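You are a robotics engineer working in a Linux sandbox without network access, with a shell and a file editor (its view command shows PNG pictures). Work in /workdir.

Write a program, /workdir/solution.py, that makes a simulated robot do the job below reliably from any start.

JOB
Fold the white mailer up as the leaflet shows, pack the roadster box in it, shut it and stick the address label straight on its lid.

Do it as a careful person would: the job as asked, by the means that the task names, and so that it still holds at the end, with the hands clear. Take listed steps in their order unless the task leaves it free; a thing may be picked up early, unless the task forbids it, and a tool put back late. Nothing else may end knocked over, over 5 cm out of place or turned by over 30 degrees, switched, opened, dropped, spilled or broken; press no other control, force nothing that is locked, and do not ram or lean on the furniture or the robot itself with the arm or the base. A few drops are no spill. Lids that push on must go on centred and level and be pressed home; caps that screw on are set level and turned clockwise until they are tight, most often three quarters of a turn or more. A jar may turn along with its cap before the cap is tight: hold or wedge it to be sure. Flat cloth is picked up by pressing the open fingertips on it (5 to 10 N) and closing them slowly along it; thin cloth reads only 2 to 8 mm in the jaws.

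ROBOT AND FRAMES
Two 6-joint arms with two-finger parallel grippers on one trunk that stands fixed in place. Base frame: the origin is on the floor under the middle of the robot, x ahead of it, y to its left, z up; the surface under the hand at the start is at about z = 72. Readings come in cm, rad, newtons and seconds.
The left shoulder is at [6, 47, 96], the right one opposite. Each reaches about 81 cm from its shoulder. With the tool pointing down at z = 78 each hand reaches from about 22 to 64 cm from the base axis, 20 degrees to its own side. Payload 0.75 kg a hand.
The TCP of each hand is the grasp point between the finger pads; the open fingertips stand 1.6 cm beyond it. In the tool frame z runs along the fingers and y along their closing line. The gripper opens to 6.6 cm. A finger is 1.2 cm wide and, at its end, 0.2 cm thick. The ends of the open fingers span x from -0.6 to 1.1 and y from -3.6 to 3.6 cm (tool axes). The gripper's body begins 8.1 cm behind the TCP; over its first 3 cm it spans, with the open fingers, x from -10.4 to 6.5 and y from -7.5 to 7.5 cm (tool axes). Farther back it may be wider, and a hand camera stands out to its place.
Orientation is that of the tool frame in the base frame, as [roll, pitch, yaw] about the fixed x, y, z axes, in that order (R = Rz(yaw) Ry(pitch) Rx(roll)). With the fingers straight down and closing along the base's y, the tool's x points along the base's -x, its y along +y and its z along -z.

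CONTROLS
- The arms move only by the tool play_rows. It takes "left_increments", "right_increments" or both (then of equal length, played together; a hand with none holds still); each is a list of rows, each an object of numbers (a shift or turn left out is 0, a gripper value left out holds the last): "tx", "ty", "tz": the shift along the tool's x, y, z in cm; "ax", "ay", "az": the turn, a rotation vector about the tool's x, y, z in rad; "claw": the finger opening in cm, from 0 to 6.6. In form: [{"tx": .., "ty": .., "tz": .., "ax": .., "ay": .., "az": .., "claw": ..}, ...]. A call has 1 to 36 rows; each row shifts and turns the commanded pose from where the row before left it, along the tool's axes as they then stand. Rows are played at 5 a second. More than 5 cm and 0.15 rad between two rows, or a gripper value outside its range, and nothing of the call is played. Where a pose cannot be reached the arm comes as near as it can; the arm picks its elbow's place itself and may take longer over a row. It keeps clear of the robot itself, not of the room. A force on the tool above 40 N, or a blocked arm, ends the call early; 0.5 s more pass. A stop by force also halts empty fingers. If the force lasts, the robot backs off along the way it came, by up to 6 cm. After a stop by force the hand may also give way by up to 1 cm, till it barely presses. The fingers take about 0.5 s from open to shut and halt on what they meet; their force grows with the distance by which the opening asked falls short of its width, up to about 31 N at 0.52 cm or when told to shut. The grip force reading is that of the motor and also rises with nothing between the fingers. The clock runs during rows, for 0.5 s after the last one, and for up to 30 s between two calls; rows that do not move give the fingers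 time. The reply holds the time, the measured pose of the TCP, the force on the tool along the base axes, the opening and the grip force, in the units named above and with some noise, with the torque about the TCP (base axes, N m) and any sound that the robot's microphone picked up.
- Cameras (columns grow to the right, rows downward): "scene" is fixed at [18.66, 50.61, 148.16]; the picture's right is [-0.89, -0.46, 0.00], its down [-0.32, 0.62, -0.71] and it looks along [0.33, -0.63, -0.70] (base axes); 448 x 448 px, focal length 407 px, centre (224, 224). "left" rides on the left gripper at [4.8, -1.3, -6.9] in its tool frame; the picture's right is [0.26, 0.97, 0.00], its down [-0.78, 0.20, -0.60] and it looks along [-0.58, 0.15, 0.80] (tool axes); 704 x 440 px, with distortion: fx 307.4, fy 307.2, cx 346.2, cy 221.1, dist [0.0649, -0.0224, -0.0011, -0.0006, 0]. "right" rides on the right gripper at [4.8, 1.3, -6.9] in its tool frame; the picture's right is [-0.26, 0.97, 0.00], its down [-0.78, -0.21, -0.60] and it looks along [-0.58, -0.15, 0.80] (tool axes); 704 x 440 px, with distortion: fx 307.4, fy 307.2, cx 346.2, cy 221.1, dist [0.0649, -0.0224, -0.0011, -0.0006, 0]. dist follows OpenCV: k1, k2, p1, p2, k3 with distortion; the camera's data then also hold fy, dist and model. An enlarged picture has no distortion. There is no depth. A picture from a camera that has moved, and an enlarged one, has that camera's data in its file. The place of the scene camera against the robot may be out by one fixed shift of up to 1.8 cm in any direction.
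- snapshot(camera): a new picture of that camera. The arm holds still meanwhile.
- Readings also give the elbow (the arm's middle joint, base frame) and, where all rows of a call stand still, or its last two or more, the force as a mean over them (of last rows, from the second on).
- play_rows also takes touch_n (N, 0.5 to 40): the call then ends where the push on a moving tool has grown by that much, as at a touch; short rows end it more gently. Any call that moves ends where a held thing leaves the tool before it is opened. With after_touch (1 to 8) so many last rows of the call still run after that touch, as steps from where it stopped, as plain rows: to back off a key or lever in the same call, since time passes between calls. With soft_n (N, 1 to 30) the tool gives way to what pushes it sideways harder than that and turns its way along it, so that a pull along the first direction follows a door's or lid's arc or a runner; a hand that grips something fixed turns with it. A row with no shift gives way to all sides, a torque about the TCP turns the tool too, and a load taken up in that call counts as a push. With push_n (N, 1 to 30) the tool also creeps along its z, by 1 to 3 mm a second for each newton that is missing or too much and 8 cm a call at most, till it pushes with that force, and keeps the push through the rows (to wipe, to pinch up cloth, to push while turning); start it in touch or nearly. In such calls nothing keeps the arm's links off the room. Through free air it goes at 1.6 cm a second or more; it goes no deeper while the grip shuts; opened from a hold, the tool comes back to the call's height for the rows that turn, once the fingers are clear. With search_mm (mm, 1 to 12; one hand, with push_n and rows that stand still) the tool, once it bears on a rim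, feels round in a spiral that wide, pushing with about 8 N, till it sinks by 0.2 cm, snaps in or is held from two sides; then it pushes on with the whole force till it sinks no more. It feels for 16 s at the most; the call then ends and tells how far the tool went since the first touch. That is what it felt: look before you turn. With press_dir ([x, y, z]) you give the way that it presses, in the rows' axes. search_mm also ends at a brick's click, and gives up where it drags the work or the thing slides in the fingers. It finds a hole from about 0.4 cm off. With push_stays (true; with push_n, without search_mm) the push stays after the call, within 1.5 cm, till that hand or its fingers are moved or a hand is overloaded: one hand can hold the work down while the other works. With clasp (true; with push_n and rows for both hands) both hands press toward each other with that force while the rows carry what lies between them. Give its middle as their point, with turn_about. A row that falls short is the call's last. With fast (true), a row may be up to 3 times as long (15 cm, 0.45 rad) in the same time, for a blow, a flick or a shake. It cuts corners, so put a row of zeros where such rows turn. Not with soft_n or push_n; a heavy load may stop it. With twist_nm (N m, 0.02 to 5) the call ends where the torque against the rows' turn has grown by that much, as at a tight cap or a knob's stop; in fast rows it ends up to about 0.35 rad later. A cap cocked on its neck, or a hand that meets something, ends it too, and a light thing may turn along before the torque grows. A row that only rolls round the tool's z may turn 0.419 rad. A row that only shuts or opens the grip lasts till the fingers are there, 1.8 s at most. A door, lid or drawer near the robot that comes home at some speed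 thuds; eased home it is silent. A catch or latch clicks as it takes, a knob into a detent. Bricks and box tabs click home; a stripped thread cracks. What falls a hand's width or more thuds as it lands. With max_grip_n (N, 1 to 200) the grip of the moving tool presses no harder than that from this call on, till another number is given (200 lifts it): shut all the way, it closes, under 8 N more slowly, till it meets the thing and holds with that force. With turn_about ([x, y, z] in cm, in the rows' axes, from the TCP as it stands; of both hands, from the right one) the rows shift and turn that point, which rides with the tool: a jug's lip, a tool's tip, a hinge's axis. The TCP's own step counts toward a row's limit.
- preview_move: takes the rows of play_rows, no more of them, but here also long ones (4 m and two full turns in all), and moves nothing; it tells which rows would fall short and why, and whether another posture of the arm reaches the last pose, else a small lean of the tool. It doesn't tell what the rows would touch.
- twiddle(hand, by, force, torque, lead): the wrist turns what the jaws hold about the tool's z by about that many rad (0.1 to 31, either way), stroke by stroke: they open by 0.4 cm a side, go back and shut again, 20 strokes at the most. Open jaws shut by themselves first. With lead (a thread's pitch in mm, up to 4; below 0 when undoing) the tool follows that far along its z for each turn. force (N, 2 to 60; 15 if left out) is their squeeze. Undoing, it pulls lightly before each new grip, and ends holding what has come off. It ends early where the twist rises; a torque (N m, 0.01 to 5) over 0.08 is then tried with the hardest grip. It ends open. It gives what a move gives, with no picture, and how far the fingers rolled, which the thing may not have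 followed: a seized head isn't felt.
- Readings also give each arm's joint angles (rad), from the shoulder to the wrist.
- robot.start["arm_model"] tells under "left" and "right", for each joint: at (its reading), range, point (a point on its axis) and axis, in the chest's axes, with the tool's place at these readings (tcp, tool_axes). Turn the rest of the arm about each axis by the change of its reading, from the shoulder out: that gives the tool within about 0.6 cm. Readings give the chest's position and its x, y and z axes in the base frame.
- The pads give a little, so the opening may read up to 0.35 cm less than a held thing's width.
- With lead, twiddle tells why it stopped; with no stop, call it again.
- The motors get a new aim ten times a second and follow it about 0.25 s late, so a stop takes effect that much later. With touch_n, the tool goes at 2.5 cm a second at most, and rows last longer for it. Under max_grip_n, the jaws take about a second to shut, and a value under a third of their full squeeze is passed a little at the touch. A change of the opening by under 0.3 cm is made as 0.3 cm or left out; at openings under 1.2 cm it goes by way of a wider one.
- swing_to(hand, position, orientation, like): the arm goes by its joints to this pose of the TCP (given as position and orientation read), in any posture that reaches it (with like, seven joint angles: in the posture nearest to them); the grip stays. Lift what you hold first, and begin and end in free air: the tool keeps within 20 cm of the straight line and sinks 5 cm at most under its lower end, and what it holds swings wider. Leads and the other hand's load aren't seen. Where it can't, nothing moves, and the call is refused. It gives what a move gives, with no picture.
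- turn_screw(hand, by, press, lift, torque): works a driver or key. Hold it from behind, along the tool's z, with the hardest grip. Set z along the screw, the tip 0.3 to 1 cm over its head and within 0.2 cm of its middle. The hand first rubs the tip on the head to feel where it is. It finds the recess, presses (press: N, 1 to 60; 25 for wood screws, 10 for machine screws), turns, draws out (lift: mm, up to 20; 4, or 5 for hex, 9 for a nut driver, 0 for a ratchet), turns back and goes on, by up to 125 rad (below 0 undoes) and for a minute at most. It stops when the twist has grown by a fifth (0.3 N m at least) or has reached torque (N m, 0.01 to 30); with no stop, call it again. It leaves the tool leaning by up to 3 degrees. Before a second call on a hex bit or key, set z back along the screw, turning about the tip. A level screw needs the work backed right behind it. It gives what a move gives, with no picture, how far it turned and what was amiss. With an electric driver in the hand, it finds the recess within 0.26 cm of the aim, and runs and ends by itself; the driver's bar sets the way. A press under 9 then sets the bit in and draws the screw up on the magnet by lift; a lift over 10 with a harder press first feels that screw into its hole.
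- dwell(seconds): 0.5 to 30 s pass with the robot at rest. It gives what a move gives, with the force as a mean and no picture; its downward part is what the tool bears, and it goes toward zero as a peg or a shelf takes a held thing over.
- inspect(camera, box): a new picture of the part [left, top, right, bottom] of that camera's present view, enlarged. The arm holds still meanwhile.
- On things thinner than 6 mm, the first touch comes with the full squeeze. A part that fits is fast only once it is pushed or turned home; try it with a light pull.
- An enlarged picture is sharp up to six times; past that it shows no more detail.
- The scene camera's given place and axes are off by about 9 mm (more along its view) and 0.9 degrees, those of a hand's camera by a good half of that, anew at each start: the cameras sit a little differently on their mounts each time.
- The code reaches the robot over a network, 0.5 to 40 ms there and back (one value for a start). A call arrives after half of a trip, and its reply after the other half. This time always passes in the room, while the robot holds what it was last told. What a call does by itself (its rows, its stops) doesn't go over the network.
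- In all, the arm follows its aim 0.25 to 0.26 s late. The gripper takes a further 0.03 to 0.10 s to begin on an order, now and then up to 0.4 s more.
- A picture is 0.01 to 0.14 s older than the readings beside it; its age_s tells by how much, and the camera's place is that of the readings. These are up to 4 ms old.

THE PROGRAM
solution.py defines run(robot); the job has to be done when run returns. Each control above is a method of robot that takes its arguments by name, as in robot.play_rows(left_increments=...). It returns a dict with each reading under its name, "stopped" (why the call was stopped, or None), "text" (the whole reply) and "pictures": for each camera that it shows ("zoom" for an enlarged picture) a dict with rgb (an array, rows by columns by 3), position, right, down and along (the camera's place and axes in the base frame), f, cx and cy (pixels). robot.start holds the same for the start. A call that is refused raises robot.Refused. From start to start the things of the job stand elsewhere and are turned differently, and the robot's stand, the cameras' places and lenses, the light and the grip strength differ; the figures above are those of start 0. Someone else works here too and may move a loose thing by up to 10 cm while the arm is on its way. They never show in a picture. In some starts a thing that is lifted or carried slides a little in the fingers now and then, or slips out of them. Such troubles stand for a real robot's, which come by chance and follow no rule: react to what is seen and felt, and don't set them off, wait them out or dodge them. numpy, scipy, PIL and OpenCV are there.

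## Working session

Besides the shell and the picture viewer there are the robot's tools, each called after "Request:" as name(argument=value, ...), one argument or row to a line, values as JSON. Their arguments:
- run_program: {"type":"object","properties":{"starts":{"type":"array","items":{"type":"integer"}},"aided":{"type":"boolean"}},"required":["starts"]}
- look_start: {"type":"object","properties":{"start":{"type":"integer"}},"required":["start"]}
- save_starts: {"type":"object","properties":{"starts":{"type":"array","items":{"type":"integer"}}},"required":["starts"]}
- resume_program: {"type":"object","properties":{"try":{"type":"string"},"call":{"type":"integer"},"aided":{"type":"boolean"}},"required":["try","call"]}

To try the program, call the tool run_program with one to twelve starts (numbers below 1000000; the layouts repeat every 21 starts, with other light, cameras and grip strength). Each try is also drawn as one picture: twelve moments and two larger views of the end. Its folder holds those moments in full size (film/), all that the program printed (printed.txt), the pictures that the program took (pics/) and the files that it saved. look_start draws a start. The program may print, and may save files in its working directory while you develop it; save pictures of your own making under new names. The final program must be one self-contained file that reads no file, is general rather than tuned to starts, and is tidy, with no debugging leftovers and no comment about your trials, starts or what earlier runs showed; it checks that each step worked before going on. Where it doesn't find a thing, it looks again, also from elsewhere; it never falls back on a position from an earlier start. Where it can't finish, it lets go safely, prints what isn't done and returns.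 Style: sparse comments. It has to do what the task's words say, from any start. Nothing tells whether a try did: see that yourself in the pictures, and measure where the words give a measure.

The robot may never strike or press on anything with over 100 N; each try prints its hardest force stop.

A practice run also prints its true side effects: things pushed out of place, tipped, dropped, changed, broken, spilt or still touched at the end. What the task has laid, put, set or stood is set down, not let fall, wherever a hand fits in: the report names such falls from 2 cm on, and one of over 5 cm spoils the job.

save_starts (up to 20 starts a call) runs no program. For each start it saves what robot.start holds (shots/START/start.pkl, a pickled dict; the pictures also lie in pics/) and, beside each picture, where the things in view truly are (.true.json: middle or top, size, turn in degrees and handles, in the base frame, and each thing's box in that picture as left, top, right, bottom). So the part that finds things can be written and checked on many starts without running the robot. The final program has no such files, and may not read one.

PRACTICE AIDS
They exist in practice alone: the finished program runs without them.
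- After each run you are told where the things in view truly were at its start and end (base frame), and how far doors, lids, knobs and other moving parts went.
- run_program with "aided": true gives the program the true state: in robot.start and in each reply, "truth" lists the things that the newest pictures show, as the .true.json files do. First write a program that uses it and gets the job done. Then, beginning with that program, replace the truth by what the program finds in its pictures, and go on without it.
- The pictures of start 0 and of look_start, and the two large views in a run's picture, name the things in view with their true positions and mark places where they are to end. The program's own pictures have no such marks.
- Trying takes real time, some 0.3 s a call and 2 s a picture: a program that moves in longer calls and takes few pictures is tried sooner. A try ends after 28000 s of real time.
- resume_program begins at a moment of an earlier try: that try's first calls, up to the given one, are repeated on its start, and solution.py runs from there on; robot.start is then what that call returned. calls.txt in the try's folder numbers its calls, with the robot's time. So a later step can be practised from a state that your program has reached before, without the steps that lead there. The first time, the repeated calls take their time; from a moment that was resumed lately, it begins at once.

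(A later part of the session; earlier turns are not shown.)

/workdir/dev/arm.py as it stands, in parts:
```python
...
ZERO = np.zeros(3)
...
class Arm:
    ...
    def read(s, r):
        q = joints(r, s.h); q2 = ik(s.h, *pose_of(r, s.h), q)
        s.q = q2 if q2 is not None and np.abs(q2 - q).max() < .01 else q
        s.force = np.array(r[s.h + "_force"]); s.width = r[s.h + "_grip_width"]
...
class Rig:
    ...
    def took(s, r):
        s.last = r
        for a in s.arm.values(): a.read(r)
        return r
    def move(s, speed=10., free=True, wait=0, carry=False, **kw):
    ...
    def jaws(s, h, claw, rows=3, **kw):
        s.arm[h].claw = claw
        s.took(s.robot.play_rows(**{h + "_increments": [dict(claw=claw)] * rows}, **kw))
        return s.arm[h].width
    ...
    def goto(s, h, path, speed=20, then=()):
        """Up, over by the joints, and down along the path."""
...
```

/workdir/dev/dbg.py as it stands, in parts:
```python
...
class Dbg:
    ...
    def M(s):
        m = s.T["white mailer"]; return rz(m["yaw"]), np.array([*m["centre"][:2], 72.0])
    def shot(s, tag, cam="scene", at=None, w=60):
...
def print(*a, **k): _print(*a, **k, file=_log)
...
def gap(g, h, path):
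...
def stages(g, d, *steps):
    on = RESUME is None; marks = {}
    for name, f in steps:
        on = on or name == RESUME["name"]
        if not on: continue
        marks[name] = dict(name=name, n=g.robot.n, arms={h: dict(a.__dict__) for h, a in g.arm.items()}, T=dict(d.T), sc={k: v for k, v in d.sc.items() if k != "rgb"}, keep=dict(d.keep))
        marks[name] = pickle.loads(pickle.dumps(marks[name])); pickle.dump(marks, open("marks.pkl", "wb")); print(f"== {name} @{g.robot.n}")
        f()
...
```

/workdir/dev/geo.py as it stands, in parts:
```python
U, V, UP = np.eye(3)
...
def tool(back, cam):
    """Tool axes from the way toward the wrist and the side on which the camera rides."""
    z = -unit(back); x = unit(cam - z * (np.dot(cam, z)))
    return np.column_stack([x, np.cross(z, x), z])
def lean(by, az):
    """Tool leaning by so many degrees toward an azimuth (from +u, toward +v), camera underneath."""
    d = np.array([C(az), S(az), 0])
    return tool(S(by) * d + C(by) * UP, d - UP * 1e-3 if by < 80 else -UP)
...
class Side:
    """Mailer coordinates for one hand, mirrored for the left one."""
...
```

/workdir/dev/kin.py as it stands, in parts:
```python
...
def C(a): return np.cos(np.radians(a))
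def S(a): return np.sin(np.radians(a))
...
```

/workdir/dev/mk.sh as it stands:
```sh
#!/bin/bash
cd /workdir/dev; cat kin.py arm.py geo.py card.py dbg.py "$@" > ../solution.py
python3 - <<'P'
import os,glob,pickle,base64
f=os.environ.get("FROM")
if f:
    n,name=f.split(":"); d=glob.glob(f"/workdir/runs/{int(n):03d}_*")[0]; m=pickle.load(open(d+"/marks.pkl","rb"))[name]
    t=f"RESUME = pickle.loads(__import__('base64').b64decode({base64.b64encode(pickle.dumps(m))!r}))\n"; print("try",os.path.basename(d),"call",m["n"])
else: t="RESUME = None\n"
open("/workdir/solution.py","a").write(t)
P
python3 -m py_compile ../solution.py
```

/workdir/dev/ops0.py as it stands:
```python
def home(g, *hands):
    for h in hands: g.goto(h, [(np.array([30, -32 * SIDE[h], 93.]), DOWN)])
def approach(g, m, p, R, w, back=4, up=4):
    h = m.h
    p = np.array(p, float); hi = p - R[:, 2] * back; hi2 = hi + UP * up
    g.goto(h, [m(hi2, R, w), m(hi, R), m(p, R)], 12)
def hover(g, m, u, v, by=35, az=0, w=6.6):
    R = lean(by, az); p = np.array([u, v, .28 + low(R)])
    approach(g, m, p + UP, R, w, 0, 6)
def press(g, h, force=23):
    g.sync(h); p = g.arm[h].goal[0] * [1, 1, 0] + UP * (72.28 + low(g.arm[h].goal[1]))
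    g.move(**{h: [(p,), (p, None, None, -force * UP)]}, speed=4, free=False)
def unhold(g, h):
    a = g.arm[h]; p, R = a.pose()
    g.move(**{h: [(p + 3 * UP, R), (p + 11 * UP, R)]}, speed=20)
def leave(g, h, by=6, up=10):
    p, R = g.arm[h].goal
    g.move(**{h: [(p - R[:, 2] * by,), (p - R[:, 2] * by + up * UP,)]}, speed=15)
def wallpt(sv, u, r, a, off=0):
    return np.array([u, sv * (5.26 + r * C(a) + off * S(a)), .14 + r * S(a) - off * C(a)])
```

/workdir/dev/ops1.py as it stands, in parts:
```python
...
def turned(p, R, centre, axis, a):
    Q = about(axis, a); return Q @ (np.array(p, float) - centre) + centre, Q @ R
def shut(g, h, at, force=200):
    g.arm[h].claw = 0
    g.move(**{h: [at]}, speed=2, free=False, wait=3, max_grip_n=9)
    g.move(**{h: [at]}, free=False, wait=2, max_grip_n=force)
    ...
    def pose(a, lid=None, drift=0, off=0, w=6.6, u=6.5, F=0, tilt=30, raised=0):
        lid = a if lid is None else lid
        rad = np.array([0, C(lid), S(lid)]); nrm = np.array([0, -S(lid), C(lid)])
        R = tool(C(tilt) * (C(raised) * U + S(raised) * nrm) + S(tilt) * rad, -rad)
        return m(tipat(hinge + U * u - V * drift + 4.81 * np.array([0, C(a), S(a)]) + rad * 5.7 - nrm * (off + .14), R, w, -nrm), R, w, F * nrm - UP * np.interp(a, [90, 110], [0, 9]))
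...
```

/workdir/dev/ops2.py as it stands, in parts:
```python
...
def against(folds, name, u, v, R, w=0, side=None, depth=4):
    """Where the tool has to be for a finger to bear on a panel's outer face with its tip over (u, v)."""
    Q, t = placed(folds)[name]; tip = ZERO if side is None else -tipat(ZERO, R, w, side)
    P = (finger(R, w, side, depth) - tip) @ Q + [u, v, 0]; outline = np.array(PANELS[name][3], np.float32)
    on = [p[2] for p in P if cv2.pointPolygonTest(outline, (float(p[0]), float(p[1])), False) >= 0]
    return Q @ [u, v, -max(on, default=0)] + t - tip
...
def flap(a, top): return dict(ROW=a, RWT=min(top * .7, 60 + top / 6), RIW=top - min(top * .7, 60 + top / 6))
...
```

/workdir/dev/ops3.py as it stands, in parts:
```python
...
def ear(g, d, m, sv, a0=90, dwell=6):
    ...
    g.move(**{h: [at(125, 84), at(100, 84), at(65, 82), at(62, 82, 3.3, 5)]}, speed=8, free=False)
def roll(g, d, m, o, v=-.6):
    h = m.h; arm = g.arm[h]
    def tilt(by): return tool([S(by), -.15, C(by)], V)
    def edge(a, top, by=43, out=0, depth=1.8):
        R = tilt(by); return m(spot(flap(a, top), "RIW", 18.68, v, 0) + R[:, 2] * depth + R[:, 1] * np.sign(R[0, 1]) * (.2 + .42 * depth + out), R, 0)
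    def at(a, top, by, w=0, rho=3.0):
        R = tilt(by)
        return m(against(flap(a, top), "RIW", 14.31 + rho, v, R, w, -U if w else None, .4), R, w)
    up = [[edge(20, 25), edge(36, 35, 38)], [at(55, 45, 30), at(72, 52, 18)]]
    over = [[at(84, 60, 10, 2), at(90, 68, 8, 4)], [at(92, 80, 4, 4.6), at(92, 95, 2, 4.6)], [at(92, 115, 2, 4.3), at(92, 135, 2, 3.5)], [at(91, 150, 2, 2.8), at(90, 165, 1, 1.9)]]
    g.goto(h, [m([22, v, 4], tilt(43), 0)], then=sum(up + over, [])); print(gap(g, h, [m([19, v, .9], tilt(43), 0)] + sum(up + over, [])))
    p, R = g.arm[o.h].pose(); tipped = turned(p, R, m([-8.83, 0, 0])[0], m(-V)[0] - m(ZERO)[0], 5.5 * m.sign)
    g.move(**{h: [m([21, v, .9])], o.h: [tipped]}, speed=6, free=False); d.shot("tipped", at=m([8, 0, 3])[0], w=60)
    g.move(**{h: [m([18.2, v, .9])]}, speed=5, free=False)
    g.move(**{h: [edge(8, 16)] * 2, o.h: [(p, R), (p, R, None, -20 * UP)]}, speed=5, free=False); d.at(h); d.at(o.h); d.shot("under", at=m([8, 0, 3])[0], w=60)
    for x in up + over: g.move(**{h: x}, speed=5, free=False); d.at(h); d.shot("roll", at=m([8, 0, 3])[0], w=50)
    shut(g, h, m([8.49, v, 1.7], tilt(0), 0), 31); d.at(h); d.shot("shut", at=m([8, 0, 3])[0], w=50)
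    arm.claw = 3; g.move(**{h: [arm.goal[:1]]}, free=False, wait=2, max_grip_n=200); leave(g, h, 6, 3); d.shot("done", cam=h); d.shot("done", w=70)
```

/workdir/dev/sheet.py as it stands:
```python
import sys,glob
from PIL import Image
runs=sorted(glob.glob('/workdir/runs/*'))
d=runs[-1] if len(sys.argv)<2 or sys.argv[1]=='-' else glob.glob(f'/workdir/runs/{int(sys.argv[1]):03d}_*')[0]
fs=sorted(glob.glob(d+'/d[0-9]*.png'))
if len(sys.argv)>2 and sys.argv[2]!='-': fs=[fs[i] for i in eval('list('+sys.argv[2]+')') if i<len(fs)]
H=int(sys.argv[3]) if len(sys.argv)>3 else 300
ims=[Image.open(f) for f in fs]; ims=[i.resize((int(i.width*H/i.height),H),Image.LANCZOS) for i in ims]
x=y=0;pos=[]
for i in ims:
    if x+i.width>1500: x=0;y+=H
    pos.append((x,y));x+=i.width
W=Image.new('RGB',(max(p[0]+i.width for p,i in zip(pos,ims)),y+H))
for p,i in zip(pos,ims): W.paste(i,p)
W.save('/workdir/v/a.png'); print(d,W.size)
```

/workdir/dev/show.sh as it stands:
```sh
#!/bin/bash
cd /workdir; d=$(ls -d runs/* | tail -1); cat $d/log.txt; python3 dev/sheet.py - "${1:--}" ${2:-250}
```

View /workdir/v/a.png

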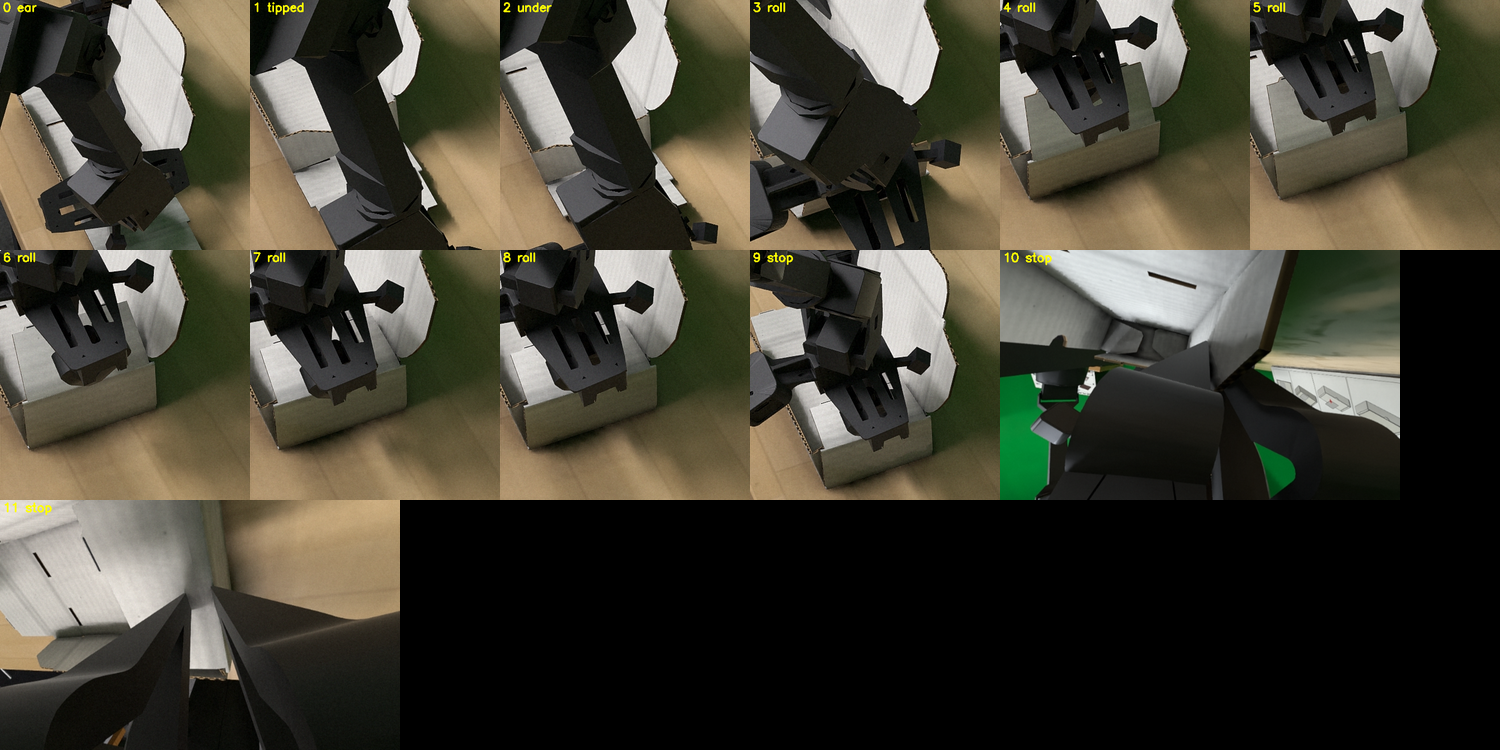

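```bash
cd /workdir; grep -HoE "[A-Z]+=-?1[3-9][0-9]" runs/*/log.txt runs/*/printed.txt | sort | uniq | tr '\n' ' '; grep -hE "FW=1[0-9][0-9]|FW=[78]" runs/04[0-4]*/log.txt | head -20
```

```text
runs/010_start8/log.txt:RIW=-133 runs/010_start8/log.txt:RIW=-134 runs/010_start8/log.txt:RIW=-138 runs/010_start8/log.txt:RIW=-140 runs/010_start8/log.txt:ROW=141 runs/010_start8/log.txt:ROW=143 runs/042_start8/log.txt:FW=134 runs/044_start8/log.txt:FW=135 runs/058_start8/log.txt:BW=134 runs/058_start8/log.txt:BW=135 runs/058_start8/log.txt:BW=136 runs/061_start8/log.txt:RBE=140 runs/061_start8/log.txt:RFE=137 runs/062_start8/log.txt:RFE=130 runs/063_start8/log.txt:RBE=143 runs/064_start8/log.txt:RBE=143 runs/066_start8/log.txt:RFE=135 [3] 30: FW=7 LBE=1 LFE=1 LOW=1 RFE=89 M=[38.2, -1.5, 72.3] -83.0 t1
[2] rod: FW=79 LOW=1 RFE=36 M=[38.2, -1.2, 72.1] -85.0 t0
[2] rod: FW=81 RFE=35 M=[38.4, -1.2, 72.1] -84.0 t0
[11] arc: FW=74 RFE=21 M=[38.4, -1.2, 72.1] -84.0 t0
[12] pinched: FW=81 RFE=9 M=[38.4, -1.2, 72.1] -84.0 t0
[13] free: BW=1 FW=88 RFE=-2 M=[38.0, -0.7, 72.3] -80.0 t2
[14] 110: BW=1 FW=108 LID=1 RBE=2 RFE=-3 RLW=1 ROW=2 M=[37.9, -0.8, 72.5] -79.0 t2
[15] 130: FW=128 LID=1 RBE=3 RFE=-4 RLW=1 ROW=3 RWT=1 M=[37.9, -0.8, 72.8] -80.0 t4
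[16] 136: FW=134 LID=1 RBE=3 RFE=-4 RLW=1 ROW=3 RWT=1 M=[37.8, -0.9, 72.9] -80.0 t4
[17] 142: FW=134 LID=1 RBE=3 RFE=-4 RLW=1 ROW=3 RWT=1 M=[37.8, -0.9, 72.9] -80.0 t4
[18] done: FW=79 LFE=-1 LOW=1 RBE=1 RFE=3 RLW=1 ROW=1 RWT=1 M=[37.9, -1.0, 72.2] -81.0 t0
[19] front up: FW=79 LFE=-1 LOW=1 RBE=1 RFE=3 ROW=1 RWT=1 M=[37.9, -1.0, 72.2] -81.0 t0
[1] stop: FW=79 RFE=3 M=[38.4, -1.2, 72.2] -83.0 t0
[2] stop: FW=77 RFE=5 M=[38.4, -1.2, 72.1] -83.0 t0
[3] stop: FW=76 RFE=7 M=[38.5, -1.2, 72.2] -83.0 t0
[1] pinched: FW=82 RFE=2 M=[38.4, -1.2, 72.1] -83.0 t0
[2] free: BW=1 FW=88 RFE=-1 M=[37.8, -0.9, 72.2] -81.0 t1
[3] over: FW=135 RBE=2 RFE=-3 ROW=2 RWT=1 M=[37.9, -1.0, 72.7] -81.0 t3
[4] done: FW=81 LFE=-1 LOW=1 RBE=1 RFE=5 RLW=1 ROW=1 RWT=1 M=[33.3, -3.8, 72.2] -95.0 t0
[5] front up: FW=81 LFE=-1 LOW=1 RBE=1 RFE=5 RLW=1 ROW=1 RWT=1 M=[33.3, -3.8, 72.2] -95.0 t0
```

```bash
cd /workdir/dev; cat > e12.py <<'E'
def go(g, d):
    m = Side(d.M(), 1); h = m.h
    R = tool([.15, -.1, 1], -U)
    def at(a, F=0): return m(against(dict(FW=a), "FW", 5, -9, R), R, 0, F * np.array([0, S(a), C(a)]))
    g.goto(h, [m([5, -8.5, 7], R, 0)]); g.move(right=[at(70)])
    g.move(right=[at(a, 4) for a in (90, 105, 120)], speed=5, free=False)
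    for a, F in ((135, 6), (145, 7), (152, 8), (158, 10), (163, 14)):
        g.move(right=[at(a, F)], speed=5, free=False); d.at(h); d.shot("over", cam=h)
    g.move(right=[at(a) for a in (150, 130, 110, 90, 75)], speed=6, free=False); d.shot("rest", cam=h)
    g.took(g.robot.dwell(seconds=20)); d.shot("rest", cam=h)
E
FROM=62:ears2 ./mk.sh ops0.py ops1.py ops2.py ops3.py e12.py
```

```text
try 062_start8 call 135
```

Request:
resume_program(
  try="062_start8",
  call=135,
  aided=true,
)

```text
start 8: the program ran to its end; ended at 251 s after 19 calls; force stops 0; side effects: parcel back is still touched; parcel left dust is still touched; picture: runs/067_start8/film.png
truly, at the start (base frame, cm): white mailer middle [37.9, -1.5, 72.1], turned -85.0 degrees; roadster box middle [53.6, 31.9, 73.7], turned 41.0 degrees; white mailer inside top [38.3, -1.5, 72.3], turned -85.0 degrees; address label middle [52.9, -34.6, 79.5], turned -79.0 degrees; white mailer left outer wall middle [36.9, 9.7, 72.1], turned to -0.0 degrees (shut 90.0, open 0.0); white mailer left wall top middle [36.6, 12.4, 72.1], turned to 0.0 degrees (shut 90.0, open 0.0); white mailer left front ear middle [29.4, 8.5, 72.1], turned to -0.0 degrees (shut 90.0, open 0.0); white mailer left inner wall middle [36.4, 15.1, 72.1], turned to 0.0 degrees (shut 90.0, open 0.0); white mailer left back ear middle [44.4, 9.9, 72.1], turned to 0.0 degrees (shut 90.0, open 0.0); white mailer right front ear middle [31.3, -12.9, 72.1], turned to -0.0 degrees (shut 90.0, open 0.0); white mailer front wall middle [30.3, -2.2, 72.1], turned to 0.0 degrees (shut 90.0, open 0.0); white mailer right outer wall middle [38.9, -12.7, 72.1], turned to -0.0 degrees (shut 90.0, open 0.0); white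 mailer right wall top middle [39.1, -15.4, 72.1], turned to 0.0 degrees (shut 90.0, open 0.0); white mailer right inner wall middle [39.4, -18.1, 72.1], turned to 0.0 degrees (shut 90.0, open 0.0); white mailer back wall middle [45.5, -0.8, 72.1], turned to -0.0 degrees (shut 90.0, open 0.0); white mailer left lid wing middle [52.2, 9.2, 72.1], turned to 0.0 degrees (shut 90.0, open 0.0)
truly, at the end (base frame, cm): white mailer middle [37.0, 0.3, 72.2], turned -89.0 degrees; roadster box middle [53.6, 31.9, 73.7], turned 41.0 degrees; white mailer inside top [37.4, 0.3, 72.3], turned -89.0 degrees; address label middle [52.9, -34.6, 79.5], turned -79.0 degrees; white mailer left back ear middle [42.1, 11.1, 74.4], turned to -1.3 degrees (shut 90.0, open 0.0); white mailer left lid wing middle [43.2, 9.8, 82.0], turned to 3.8 degrees (shut 90.0, open 0.0); white mailer right front ear middle [31.6, -10.6, 74.4], turned to -6.6 degrees (shut 90.0, open 0.0); white mailer front wall middle [31.7, 0.2, 74.5], turned to 86.6 degrees (shut 90.0, open 0.0); white mailer left outer wall middle [36.9, 11.5, 72.2], turned to 0.1 degrees (shut 90.0, open 0.0); white mailer left wall top middle [36.8, 14.2, 72.2], turned to 0.0 degrees (shut 90.0, open 0.0); white mailer back wall middle [42.2, 0.3, 74.6], turned to 91.2 degrees (shut 90.0, open 0.0); white mailer lid middle [43.4, 0.4, 81.9], turned to -15.0 degrees (shut 90.0, open 0.0); white mailer left inner wall middle [36.8, 16.9, 72.2], turned to -0.0 degrees (shut 90.0, open 0.0); white mailer right outer wall middle [37.2, -11.0, 72.2], turned to 0.1 degrees (shut 90.0, open 0.0); white mailer left front ear middle [31.0, 10.9, 74.4], turned to -12.3 degrees (shut 90.0, open 0.0); white mailer right wall top middle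 [37.3, -13.7, 72.2], turned to 1.1 degrees (shut 90.0, open 0.0)
truly, parts that move: white mailer left outer wall turns from 90 (shut) to 0 (open) degrees: -0 at the start, -0 to 0.5 on the way, 0.1 at the end; white mailer left wall top turns from 90 (shut) to 0 (open) degrees: 0 at the start, 0 to 0 on the way, 0 at the end; white mailer left front ear turns from 90 (shut) to 0 (open) degrees: -0 at the start, -27.9 to -0 on the way, -12.3 at the end; white mailer left inner wall turns from 90 (shut) to 0 (open) degrees: 0 at the start, 0 to 0 on the way, -0 at the end; white mailer left back ear turns from 90 (shut) to 0 (open) degrees: 0 at the start, -1.3 to 0 on the way, -1.3 at the end; white mailer right front ear turns from 90 (shut) to 0 (open) degrees: -0 at the start, -28.3 to 5.2 on the way, -6.6 at the end; white mailer front wall turns from 90 (shut) to 0 (open) degrees: 0 at the start, 0 to 149.7 on the way, 86.6 at the end; white mailer right outer wall turns from 90 (shut) to 0 (open) degrees: -0 at the start, -1 to 0.2 on the way, 0.1 at the end
```

```bash
cd /workdir; dev/show.sh - 200
```

```text
     r tip [ 5.1  -2.81  2.96] err [ 0.1   0.04 -0.06] F [ 2.8 -5.   4.4] w 0.0
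[0] over: BW=91 FW=133 LBE=-1 LFE=-1 LLW=3 LID=-15 RBE=7 RFE=1 ROW=-1 RWT=1 M=[37.1, 0.0, 72.2] -88.0 t0
     r tip [ 4.92 -2.74  2.62] err [0.11 0.   0.08] F [ 12.8 -12.2  12.4] w 0.0
[1] over: BW=91 FW=139 LBE=-1 LFE=-4 LLW=2 LID=-15 RBE=7 RFE=-3 RWT=1 M=[37.2, 0.0, 72.1] -88.0 t0
     r tip [ 4.91 -2.69  2.46] err [ 0.1  -0.12  0.3 ] F [ 11.1 -11.8  16.6] w 0.0
[2] over: BW=91 FW=142 LBE=-1 LFE=-10 LLW=2 LID=-15 RBE=7 RFE=-10 RWT=1 M=[37.2, 0.0, 72.1] -88.0 t0
     r tip [ 4.79 -2.43  2.29] err [-0.03 -0.07  0.49] F [ 15.5 -15.5  23.2] w 0.0
[3] over: BW=91 FW=146 LBE=-1 LFE=-18 LLW=2 LID=-15 RBE=7 RFE=-19 RWT=1 M=[37.3, 0.1, 72.1] -88.0 t0
     r tip [ 4.91 -2.41  2.12] err [-0.01 -0.08  0.63] F [ 15.4 -17.   26.6] w 0.0
[4] over: BW=91 FW=150 LBE=-1 LFE=-28 LLW=2 LID=-15 RBE=7 RFE=-28 RWT=1 M=[37.3, 0.1, 72.1] -88.0 t0
[5] rest: BW=91 FW=87 LBE=-1 LFE=-12 LLW=3 LID=-15 RFE=-7 RWT=1 M=[37.2, 0.1, 72.2] -88.0 t0
[6] rest: BW=91 FW=87 LBE=-1 LFE=-12 LLW=4 LID=-15 RFE=-7 RWT=1 M=[37.0, 0.3, 72.2] -89.0 t0
/workdir/runs/067_start8 (1280, 400)
```

```bash
cd /workdir/dev; python3 - <<'E'
s=open('ops3.py').read()
s=s[:s.index("def roll(")]
s+='''def crease(g, d, m):
    h = m.h; R = tool([.15, -.1, 1], -U)
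    def at(a, F=ZERO): return m(against(dict(FW=a), "FW", 5, -9.2, R), R, 0, F)
    g.goto(h, [m([5, -8.5, 7], R, 0)]); g.move(**{h: [at(70)]})
    g.move(**{h: [at(a, 4 * np.array([0, S(a), C(a)])) for a in (90, 105, 120, 133)] + [at(147, np.array([0, 6, -22]))]}, speed=5, free=False, wait=3); d.at(h); d.shot("over", cam=h)
    g.move(**{h: [at(a) for a in (140, 125, 110, 90, 75)]}, speed=8, free=False); leave(g, h, 6, 0)
def sweep(g, d, m, o):
    h = m.h; R = lean(50, 0)
    def at(a, top, rho=3.2): return m(against(flap(a, top), "RIW", 14.31 + rho, 0, R), R, 0)
    path = [at(18, 28), at(30, 40), at(50, 40, 3), at(75, 36, 3), at(88, 40, 3), at(90, 60, 3), at(90, 85, 3)]
    g.goto(h, [m([23, 0, 4], R, 0)], then=path); print(gap(g, h, [m([19, 0, 1.3], R, 0)] + path))
    p, Q = g.arm[o.h].pose(); tipped = turned(p, Q, m([-8.83, 0, 0])[0], m(-V)[0] - m(ZERO)[0], 6.5 * m.sign)
    g.move(**{h: [m([21, 0, 1.3])], o.h: [tipped]}, speed=6, free=False)
    g.move(**{h: [m([18, 0, 1.3])]}, speed=6, free=False)
    g.move(**{h: [at(9, 14)] * 2, o.h: [(p, Q), (p, Q, None, -20 * UP)]}, speed=5, free=False); d.at(h); d.at(o.h); d.shot("under", at=m([8, 0, 3])[0], w=60)
    for x in (path[:2], path[2:5], path[5:]): g.move(**{h: x}, speed=6, free=False); d.at(h); d.shot("sweep", at=m([8, 0, 3])[0], w=50)
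    g.move(**{h: [at(80, 55, 3), at(55, 45, 3), at(35, 35, 3)]}, speed=12, free=False); leave(g, h, 4, 0); d.shot("rest", at=m([8, 0, 3])[0], w=50)
def roll(g, d, m, v=-.6):
    h = m.h; arm = g.arm[h]
    def tilt(by): return tool([S(by), -.12, C(by)], V)
    def at(a, top, by, w=5, rho=3.0):
        R = tilt(by)
        return m(against(flap(a, top), "RIW", 14.31 + rho, v, R, w, -U, 2), R, w)
    over = [[at(60, 50, 10), at(84, 60, 8), at(90, 72, 6), at(91, 95, 3)], [at(91, 115, 2, 4.4), at(91, 135, 1, 3.4)], [at(91, 150, 1, 2.7)], [at(90, 165, 0, 1.9)]]
    g.goto(h, [at(25, 40, 10)], then=sum(over, [])); print(gap(g, h, sum(over, [])))
    for x in over: g.move(**{h: x}, speed=5, free=False); d.at(h); d.shot("roll", at=m([8, 0, 3])[0], w=50)
    shut(g, h, m([8.49, v, 1.9], tilt(0), 0), 31); d.at(h); d.shot("shut", at=m([8, 0, 3])[0], w=50)
    arm.claw = 3; g.move(**{h: [arm.goal[:1]]}, free=False, wait=2, max_grip_n=200); leave(g, h, 6, 3); d.shot("done", cam=h); d.shot("done", w=70)
'''
open('ops3.py','w').write(s)
E
cat > e11.py <<'E'
def go(g, d):
    L = lambda: Side(d.M(), -1); Rr = lambda: Side(d.M(), 1)
    def ears(): ear(g, d, Rr(), 1); ear(g, d, Rr(), -1, 86)
    stages(g, d, ("ears2", lambda: crease(g, d, Rr())), ("ears3", ears), ("sweep", lambda: sweep(g, d, Rr(), L())), ("roll", lambda: roll(g, d, Rr())), ("left", lambda: 0))
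E
FROM=62:ears2 ./mk.sh ops0.py ops1.py ops2.py ops3.py e11.py
```

```text
try 062_start8 call 135
```

Request:
resume_program(
  try="062_start8",
  call=135,
  aided=true,
)

```text
start 8: the program ran to its end; ended at 309 s after 63 calls; force stops 0; side effects: parcel back is still touched; parcel left dust is still touched; picture: runs/068_start8/film.png
truly, at the start (base frame, cm): white mailer middle [37.9, -1.5, 72.1], turned -85.0 degrees; roadster box middle [53.6, 31.9, 73.7], turned 41.0 degrees; white mailer inside top [38.3, -1.5, 72.3], turned -85.0 degrees; address label middle [52.9, -34.6, 79.5], turned -79.0 degrees; white mailer left outer wall middle [36.9, 9.7, 72.1], turned to -0.0 degrees (shut 90.0, open 0.0); white mailer left wall top middle [36.6, 12.4, 72.1], turned to 0.0 degrees (shut 90.0, open 0.0); white mailer left front ear middle [29.4, 8.5, 72.1], turned to -0.0 degrees (shut 90.0, open 0.0); white mailer left inner wall middle [36.4, 15.1, 72.1], turned to 0.0 degrees (shut 90.0, open 0.0); white mailer left back ear middle [44.4, 9.9, 72.1], turned to 0.0 degrees (shut 90.0, open 0.0); white mailer right front ear middle [31.3, -12.9, 72.1], turned to -0.0 degrees (shut 90.0, open 0.0); white mailer front wall middle [30.3, -2.2, 72.1], turned to 0.0 degrees (shut 90.0, open 0.0); white mailer right outer wall middle [38.9, -12.7, 72.1], turned to -0.0 degrees (shut 90.0, open 0.0); white mailer right wall top middle [39.1, -15.4, 72.1], turned to 0.0 degrees (shut 90.0, open 0.0); white mailer right inner wall middle [39.4, -18.1, 72.1], turned to 0.0 degrees (shut 90.0, open 0.0); white mailer back wall middle [45.5, -0.8, 72.1], turned to -0.0 degrees (shut 90.0, open 0.0); white mailer left lid wing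 middle [52.2, 9.2, 72.1], turned to 0.0 degrees (shut 90.0, open 0.0)
truly, at the end (base frame, cm): white mailer middle [36.7, 0.5, 72.2], turned -90.0 degrees; roadster box middle [53.6, 31.9, 73.7], turned 41.0 degrees; white mailer inside top [37.1, 0.5, 72.3], turned -90.0 degrees; address label middle [52.9, -34.6, 79.5], turned -79.0 degrees; white mailer left back ear middle [42.0, 11.2, 74.4], turned to -1.2 degrees (shut 90.0, open 0.0); white mailer left lid wing middle [42.9, 9.9, 82.1], turned to 5.1 degrees (shut 90.0, open 0.0); white mailer right inner wall middle [36.7, -9.3, 78.0], turned to 42.4 degrees (shut 90.0, open 0.0); white mailer left outer wall middle [36.8, 11.7, 72.2], turned to 1.0 degrees (shut 90.0, open 0.0); white mailer right lid wing middle [43.0, -8.9, 82.0], turned to -0.4 degrees (shut 90.0, open 0.0); white mailer left wall top middle [36.8, 14.5, 72.3], turned to 1.3 degrees (shut 90.0, open 0.0); white mailer back wall middle [41.9, 0.5, 74.6], turned to 91.7 degrees (shut 90.0, open 0.0); white mailer right wall top middle [36.7, -11.3, 76.3], turned to 50.1 degrees (shut 90.0, open 0.0); white mailer right front ear middle [33.4, -8.3, 74.7], turned to 81.3 degrees (shut 90.0, open 0.0); white mailer lid middle [43.0, 0.5, 81.9], turned to -14.7 degrees (shut 90.0, open 0.0); white mailer left inner wall middle [36.8, 17.2, 72.4], turned to 0.2 degrees (shut 90.0, open 0.0); white mailer right outer wall middle [36.7, -9.8, 74.1], turned to 51.3 degrees (shut 90.0, open 0.0)
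truly, parts that move: white mailer left outer wall turns from 90 (shut) to 0 (open) degrees: -0 at the start, -0 to 2.9 on the way, 1 at the end; white mailer left wall top turns from 90 (shut) to 0 (open) degrees: 0 at the start, 0 to 2.5 on the way, 1.3 at the end; white mailer left front ear turns from 90 (shut) to 0 (open) degrees: -0 at the start, -12.4 to -0 on the way, -4.1 at the end; white mailer left inner wall turns from 90 (shut) to 0 (open) degrees: 0 at the start, 0 to 0.2 on the way, 0.2 at the end; white mailer left back ear turns from 90 (shut) to 0 (open) degrees: 0 at the start, -1.3 to 0 on the way, -1.2 at the end; white mailer right front ear turns from 90 (shut) to 0 (open) degrees: -0 at the start, -12.7 to 136.9 on the way, 81.3 at the end; white mailer front wall turns from 90 (shut) to 0 (open) degrees: 0 at the start, 0 to 143.6 on the way, 83.7 at the end; white mailer right outer wall turns from 90 (shut) to 0 (open) degrees: -0 at the start, -0 to 90.6 on the way, 51.3 at the end
```

```bash
cd /workdir; dev/show.sh - 250
```

```text
== ears2 @135
     r tip [ 5.06 -2.24  2.55] err [ 0.06 -0.12  0.  ] F [ 3.4 -9.7 18.4] w 0.0
[0] over: BW=91 FW=144 LBE=-1 LFE=-12 LLW=3 LID=-15 RBE=7 RFE=-13 RWT=1 M=[37.0, 0.0, 72.1] -89.0 t0
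== ears3 @143
stand 11.9 gap 12.8 body z 1.5 feeder 3.7 q4..6 [ 1.2  0.6 -2.6] [ 2.1  0.9 -2.3]
     r tip [6.19 2.71 1.75] err [-0.   -0.13 -0.09] F [ 3.8 -4.5  2.8] w 0.0
[1] ear: BW=91 LBE=-1 LLW=4 LID=-15 RBE=143 RFE=-2 RWT=1 M=[36.9, 0.2, 72.2] -90.0 t0
stand 3.8 gap 14.7 body z 1.3 feeder 12.6 q4..6 [-1.3 -0.8  0.3] [-1.1 -0.7  0.5]
     r tip [ 6.24 -2.97  1.94] err [ 0.08  0.03 -0.06] F [ 3.6 -3.2  2.2] w 0.0
[2] ear: BW=91 FW=79 LBE=-1 LLW=4 LID=-15 RBE=85 RFE=137 RWT=1 M=[36.9, 0.2, 72.2] -90.0 t0
== sweep @159
stand 11.4 gap 12.9 body z 1.3 feeder 5.9 q4..6 [ 1.6  0.6 -2.7] [ 1.6  0.8 -2.2]
     r tip [17.96 -0.06  0.69] err [ 0.16 -0.06 -0.17] F [ 5.7 -5.   3.6] w 0.0
     l tip [-7.35  5.17  3.03] err [-0.14  0.   -0.02] F [ 0.4  2.7 22.2] w 0.17
[3] under: BW=91 LBE=-1 LLW=5 LOW=1 LWT=1 LID=-15 RBE=85 RFE=80 RIW=5 ROW=8 RWT=5 M=[36.8, 0.4, 72.2] -90.0 t0
     r tip [15.41  0.06  5.86] err [ 0.15 -0.04 -0.04] F [ 1.5 -0.4 -3.7] w 0.0
[4] sweep: BW=91 LBE=-1 LLW=5 LOW=1 LWT=1 LID=-15 RBE=86 RFE=80 RIW=8 ROW=38 RWT=10 M=[36.8, 0.4, 72.2] -90.0 t0
     r tip [7.48 0.26 7.93] err [ 0.3   0.16 -0.09] F [ 6.6 -4.4  3.1] w 0.0
[5] sweep: BW=91 LBE=-1 LLW=6 LOW=1 LWT=1 RBE=90 RFE=90 RIW=12 ROW=91 RWT=18 M=[36.8, 0.4, 72.2] -90.0 t0
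     r tip [5.62 0.3  6.35] err [0.11 0.2  0.24] F [ 6.  -3.2  5.9] w 0.0
[6] sweep: BW=90 LBE=-1 LLW=6 LOW=1 LWT=1 LID=-16 RBE=91 RFE=94 RIW=16 ROW=91 RWT=64 M=[36.8, 0.4, 72.1] -90.0 t0
[7] rest: BW=90 LBE=-1 LFE=-4 LLW=6 LOW=1 LWT=1 LID=-16 RIW=5 ROW=47 RWT=31 M=[36.8, 0.4, 72.1] -90.0 t0
== roll @175
stand 5.8 gap 10.9 body z 9.9 feeder 16.6 q4..6 [-0.2  0.6 -2.3] [ 0.   0.8 -2.1]
     r tip [ 7.6  -0.45  5.21] err [-0.01  0.15  0.25] F [ 6.9 -2.5  5.2] w 4.97
[8] roll: BW=91 FW=80 LBE=-1 LLW=7 LOW=1 LWT=1 RBE=90 RFE=95 RIW=20 ROW=91 RWT=72 M=[36.7, 0.4, 72.1] -90.0 t0
     r tip [ 7.31 -0.34  3.46] err [-0.24  0.16  0.5 ] F [ 5.2 -2.9  4.8] w 3.39
[9] roll: BW=91 FW=82 LBE=-1 LLW=6 LOW=1 LWT=1 RBE=90 RFE=96 RIW=47 ROW=90 RWT=80 M=[36.7, 0.4, 72.1] -90.0 t0
  ! play_rows stopped in row 1 (right hand): the held thing left the tool; the commanded pose is now the measured one
slip stopped in row 1 (right hand): the held thing left the tool; the commanded pose is now the measured one
     r tip [ 7.65 -0.3   2.91] err [-0.16  0.2   0.48] F [ 4.7 -2.4 -0.9] w 2.62
[10] roll: BW=92 FW=83 LBE=-1 LLW=5 LOW=1 LWT=1 RBE=89 RFE=90 RIW=61 ROW=88 RWT=84 M=[36.8, 0.5, 72.2] -90.0 t0
     r tip [ 8.   -0.48  2.56] err [-0.27  0.12  0.45] F [ 5.3 -2.9  8.3] w 1.78
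[11] roll: BW=92 FW=84 LBE=-1 LLW=5 LOW=1 LWT=1 RBE=90 RFE=93 RIW=74 ROW=90 RWT=87 M=[36.8, 0.5, 72.1] -90.0 t0
     r tip [ 8.16 -0.45  2.56] err [-0.43  0.15  0.66] F [-4.8  2.3  0.1] w 1.54
[12] shut: BW=92 FW=84 LBE=-1 LLW=5 LOW=1 LWT=1 RBE=89 RFE=89 RIW=83 ROW=89 RWT=82 M=[36.8, 0.5, 72.1] -90.0 t0
[13] done: BW=92 LBE=-1 LLW=5 LOW=1 LWT=1 LID=-15 RFE=81 RIW=42 ROW=51 RWT=50 M=[36.7, 0.5, 72.2] -90.0 t0
[14] done: BW=92 LBE=-1 LLW=5 LOW=1 LWT=1 LID=-15 RFE=81 RIW=42 ROW=51 RWT=50 M=[36.7, 0.5, 72.2] -90.0 t0
== left @198
/workdir/runs/068_start8 (1500, 750)
```

View /workdir/v/a.png

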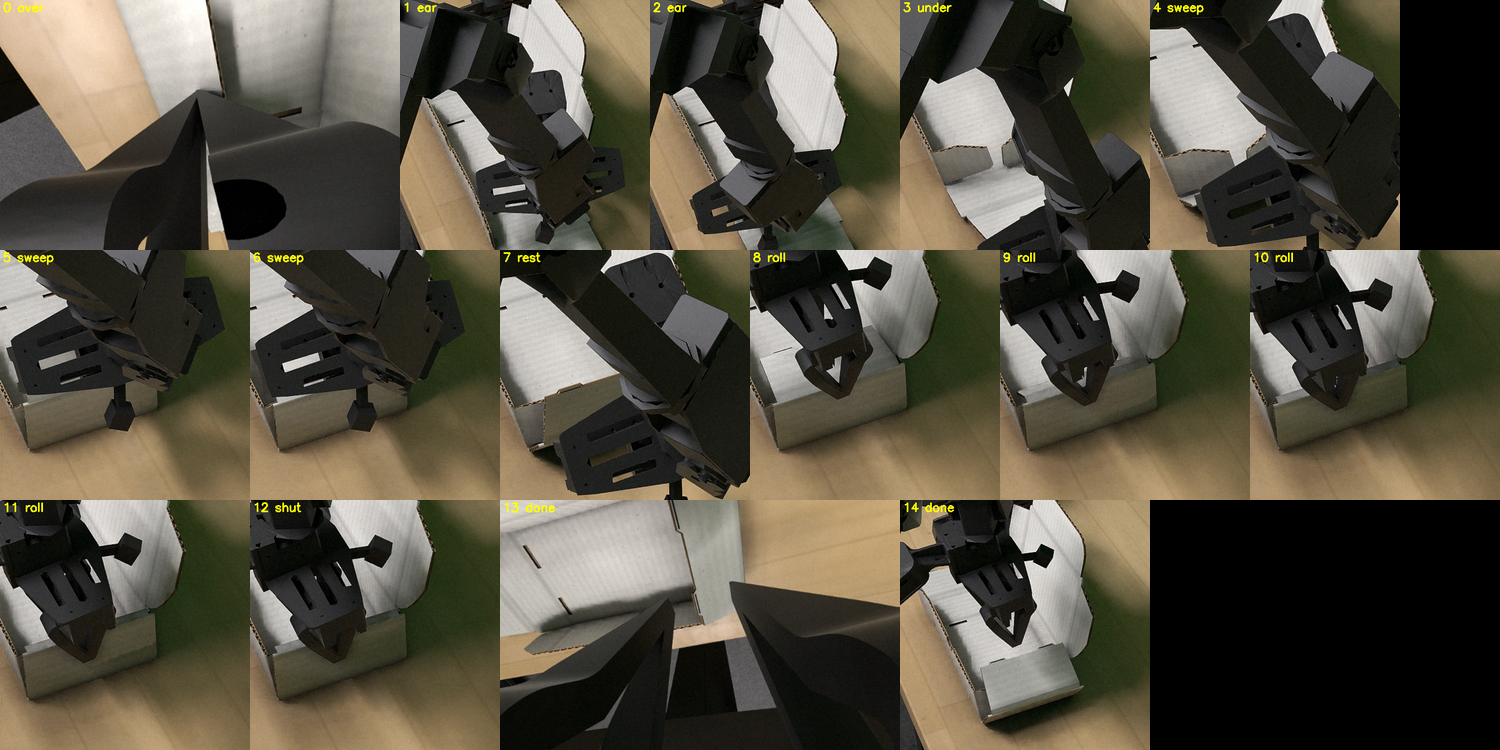

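```bash
cd /workdir/dev; python3 - <<'E'
s=open('ops3.py').read()
s=s.replace("""    shut(g, h, m([8.49, v, 1.9], tilt(0), 0), 31); d.at(h); d.shot("shut", at=m([8, 0, 3])[0], w=50)
""","""    for w in (1.3, .9, 0):
        g.move(**{h: [m([8.97 - max(w, .96) / 2, v, 1.9], tilt(0), w)]}, speed=3, free=False, wait=3); d.at(h, g.last[h + "_gripper_force"]); d.shot("shut", at=m([8, 0, 3])[0], w=50)
""").replace("g.goto(h, [at(25, 40, 10)]","g.jaws(h, 5, 1, max_grip_n=200); g.goto(h, [at(25, 40, 10)]")
open('ops3.py','w').write(s)
E
FROM=68:roll ./mk.sh ops0.py ops1.py ops2.py ops3.py e11.py
```

```text
try 068_start8 call 175
```

Request:
resume_program(
  try="068_start8",
  call=175,
  aided=true,
)

```text
start 8: the program ran to its end; ended at 322 s after 34 calls; force stops 0; side effects: parcel back is still touched; parcel left dust is still touched; picture: runs/069_start8/film.png
truly, at the start (base frame, cm): white mailer middle [37.9, -1.5, 72.1], turned -85.0 degrees; roadster box middle [53.6, 31.9, 73.7], turned 41.0 degrees; white mailer inside top [38.3, -1.5, 72.3], turned -85.0 degrees; address label middle [52.9, -34.6, 79.5], turned -79.0 degrees; white mailer left outer wall middle [36.9, 9.7, 72.1], turned to -0.0 degrees (shut 90.0, open 0.0); white mailer left wall top middle [36.6, 12.4, 72.1], turned to 0.0 degrees (shut 90.0, open 0.0); white mailer left front ear middle [29.4, 8.5, 72.1], turned to -0.0 degrees (shut 90.0, open 0.0); white mailer left inner wall middle [36.4, 15.1, 72.1], turned to 0.0 degrees (shut 90.0, open 0.0); white mailer left back ear middle [44.4, 9.9, 72.1], turned to 0.0 degrees (shut 90.0, open 0.0); white mailer right front ear middle [31.3, -12.9, 72.1], turned to -0.0 degrees (shut 90.0, open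 0.0); white mailer front wall middle [30.3, -2.2, 72.1], turned to 0.0 degrees (shut 90.0, open 0.0); white mailer right outer wall middle [38.9, -12.7, 72.1], turned to -0.0 degrees (shut 90.0, open 0.0); white mailer right wall top middle [39.1, -15.4, 72.1], turned to 0.0 degrees (shut 90.0, open 0.0); white mailer right inner wall middle [39.4, -18.1, 72.1], turned to 0.0 degrees (shut 90.0, open 0.0); white mailer back wall middle [45.5, -0.8, 72.1], turned to -0.0 degrees (shut 90.0, open 0.0); white mailer left lid wing middle [52.2, 9.2, 72.1], turned to 0.0 degrees (shut 90.0, open 0.0)
truly, at the end (base frame, cm): white mailer middle [36.7, 0.5, 72.2], turned -90.0 degrees; roadster box middle [53.6, 31.9, 73.7], turned 41.0 degrees; white mailer inside top [37.1, 0.5, 72.3], turned -90.0 degrees; address label middle [52.9, -34.6, 79.5], turned -79.0 degrees; white mailer left back ear middle [41.9, 11.2, 74.4], turned to -1.2 degrees (shut 90.0, open 0.0); white mailer left lid wing middle [42.9, 9.9, 82.1], turned to 4.6 degrees (shut 90.0, open 0.0); white mailer left outer wall middle [36.7, 11.8, 72.2], turned to 1.0 degrees (shut 90.0, open 0.0); white mailer right wall top middle [36.7, -8.0, 77.1], turned to 69.7 degrees (shut 90.0, open 0.0); white mailer right lid wing middle [43.0, -8.9, 82.0], turned to -0.4 degrees (shut 90.0, open 0.0); white mailer left wall top middle [36.7, 14.5, 72.3], turned to 1.3 degrees (shut 90.0, open 0.0); white mailer back wall middle [41.9, 0.5, 74.6], turned to 91.6 degrees (shut 90.0, open 0.0); white mailer right inner wall middle [36.6, -7.6, 74.8], turned to 108.5 degrees (shut 90.0, open 0.0); white mailer right front ear middle [33.4, -8.0, 74.7], turned to 89.5 degrees (shut 90.0, open 0.0); white mailer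 right outer wall middle [36.6, -8.3, 74.6], turned to 89.8 degrees (shut 90.0, open 0.0); white mailer lid middle [42.9, 0.5, 81.9], turned to -14.4 degrees (shut 90.0, open 0.0); white mailer left inner wall middle [36.7, 17.2, 72.4], turned to 0.2 degrees (shut 90.0, open 0.0)
truly, parts that move: white mailer left outer wall turns from 90 (shut) to 0 (open) degrees: -0 at the start, -0 to 2.9 on the way, 1 at the end; white mailer left wall top turns from 90 (shut) to 0 (open) degrees: 0 at the start, 0 to 2.5 on the way, 1.3 at the end; white mailer left front ear turns from 90 (shut) to 0 (open) degrees: -0 at the start, -12.4 to -0 on the way, -4.1 at the end; white mailer left inner wall turns from 90 (shut) to 0 (open) degrees: 0 at the start, 0 to 0.2 on the way, 0.2 at the end; white mailer left back ear turns from 90 (shut) to 0 (open) degrees: 0 at the start, -1.3 to 0 on the way, -1.2 at the end; white mailer right front ear turns from 90 (shut) to 0 (open) degrees: -0 at the start, -12.7 to 136.9 on the way, 89.5 at the end; white mailer front wall turns from 90 (shut) to 0 (open) degrees: 0 at the start, 0 to 143.6 on the way, 83.3 at the end; white mailer right outer wall turns from 90 (shut) to 0 (open) degrees: -0 at the start, -0 to 90.6 on the way, 89.8 at the end
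```

```bash
cd /workdir; dev/show.sh "[4,5,6,7,8]" 250
```

```text
== roll @175
stand 5.8 gap 10.9 body z 9.9 feeder 16.6 q4..6 [-0.2  0.6 -2.3] [ 0.   0.8 -2.1]
     r tip [ 7.63 -0.49  5.23] err [0.02 0.11 0.27] F [ 6.8 -3.6  4.5] w 4.97
[0] roll: BW=91 FW=80 LBE=-1 LLW=7 LOW=1 LWT=1 RBE=90 RFE=94 RIW=20 ROW=91 RWT=71 M=[36.7, 0.4, 72.1] -90.0 t0
     r tip [ 7.29 -0.35  3.48] err [-0.26  0.15  0.52] F [ 5.3 -3.4  4.9] w 3.39
[1] roll: BW=91 FW=82 LBE=-1 LLW=6 LOW=1 LWT=1 RBE=90 RFE=96 RIW=46 ROW=90 RWT=81 M=[36.7, 0.4, 72.1] -90.0 t0
  ! play_rows stopped in row 1 (right hand): the held thing left the tool; the commanded pose is now the measured one
slip stopped in row 1 (right hand): the held thing left the tool; the commanded pose is now the measured one
     r tip [ 7.68 -0.4   2.65] err [-0.13  0.1   0.22] F [ 4.2 -2.9 -1.4] w 2.59
[2] roll: BW=92 FW=83 LBE=-1 LLW=5 LOW=1 LWT=1 RBE=89 RFE=89 RIW=64 ROW=88 RWT=85 M=[36.7, 0.5, 72.2] -90.0 t0
     r tip [ 8.12 -0.42  2.5 ] err [-0.15  0.08  0.39] F [ 6.6 -3.9  5.4] w 1.78
[3] roll: BW=91 FW=84 LBE=-1 LLW=5 LOW=1 LWT=1 RBE=90 RFE=91 RIW=75 ROW=89 RWT=88 M=[36.7, 0.5, 72.1] -90.0 t0
    18.2 r tip [ 8.16 -0.41  2.49] err [-0.26  0.09  0.59] F [ 2.  -2.8 17.8] w 1.5
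[4] shut: BW=92 FW=84 LBE=-1 LLW=5 LOW=1 LWT=1 RBE=90 RFE=90 RIW=89 ROW=90 RWT=77 M=[36.7, 0.5, 72.1] -90.0 t0
  ! play_rows stopped in row 4 (right hand): the held thing left the tool; the commanded pose is now the measured one
slip stopped in row 4 (right hand): the held thing left the tool; the commanded pose is now the measured one
slip stopped in row 4 (right hand): the held thing left the tool; the commanded pose is now the measured one
    3.1 r tip [ 8.48 -0.34  2.04] err [-0.11  0.16  0.14] F [-6.9  5.  -1.1] w 0.94
[5] shut: BW=92 FW=83 LBE=-1 LLW=4 LOW=1 LWT=1 RBE=90 RFE=90 RIW=109 ROW=90 RWT=71 M=[36.7, 0.5, 72.2] -90.0 t0
    31.7 r tip [ 8.47 -0.38  2.05] err [-0.12  0.12  0.15] F [-1.6  2.4 -1.7] w 0.84
[6] shut: BW=92 FW=83 LBE=-1 LLW=5 LOW=1 LWT=1 RBE=90 RFE=90 RIW=109 ROW=90 RWT=71 M=[36.7, 0.5, 72.2] -90.0 t0
[7] done: BW=92 LBE=-1 LLW=5 LOW=1 LWT=1 LID=-14 RFE=90 RIW=109 ROW=90 RWT=70 M=[36.7, 0.5, 72.2] -90.0 t0
[8] done: BW=92 LBE=-1 LLW=5 LOW=1 LWT=1 LID=-14 RFE=90 RIW=108 ROW=90 RWT=70 M=[36.7, 0.5, 72.2] -90.0 t0
== left @209
/workdir/runs/069_start8 (1400, 250)
```

```bash
cd /workdir/dev; cat > e12.py <<'E'
def go(g, d):
    m = Side(d.M(), 1); h = m.h
    R = tool([.1, -.12, 1], V); R2 = tool([-.25, -.12, 1], V)
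    g.move(right=[m([8.3, -.6, 8], R, 0)]); print(g.last["text"]); print(list(g.last))
    g.move(right=[m([8.3, -.6, 5.5], R, 0)], speed=5)
    for F in (5, 10, 16, 24):
        g.move(right=[m([8.3, -.6, 5.15], R, 0, -F * UP)], speed=3, free=False, wait=2); d.at(h); d.shot("press", at=m([8, 0, 3])[0], w=40)
    leave(g, h, 3, 0); d.shot("rest", cam=h)
    r = g.robot.inspect(camera="left", box=[200, 0, 500, 200]); Image.fromarray(r["pictures"]["zoom"]["rgb"]).save("d050.png")
    g.move(right=[m([3, 0, 8], tool([-.1, -.3, 1], -U), 6.6)], speed=10); d.shot("in", cam=h)
E
FROM=69:left ./mk.sh ops0.py ops1.py ops2.py ops3.py e12.py; grep -il click ../runs/069*/*.txt
```

```text
try 069_start8 call 209
```

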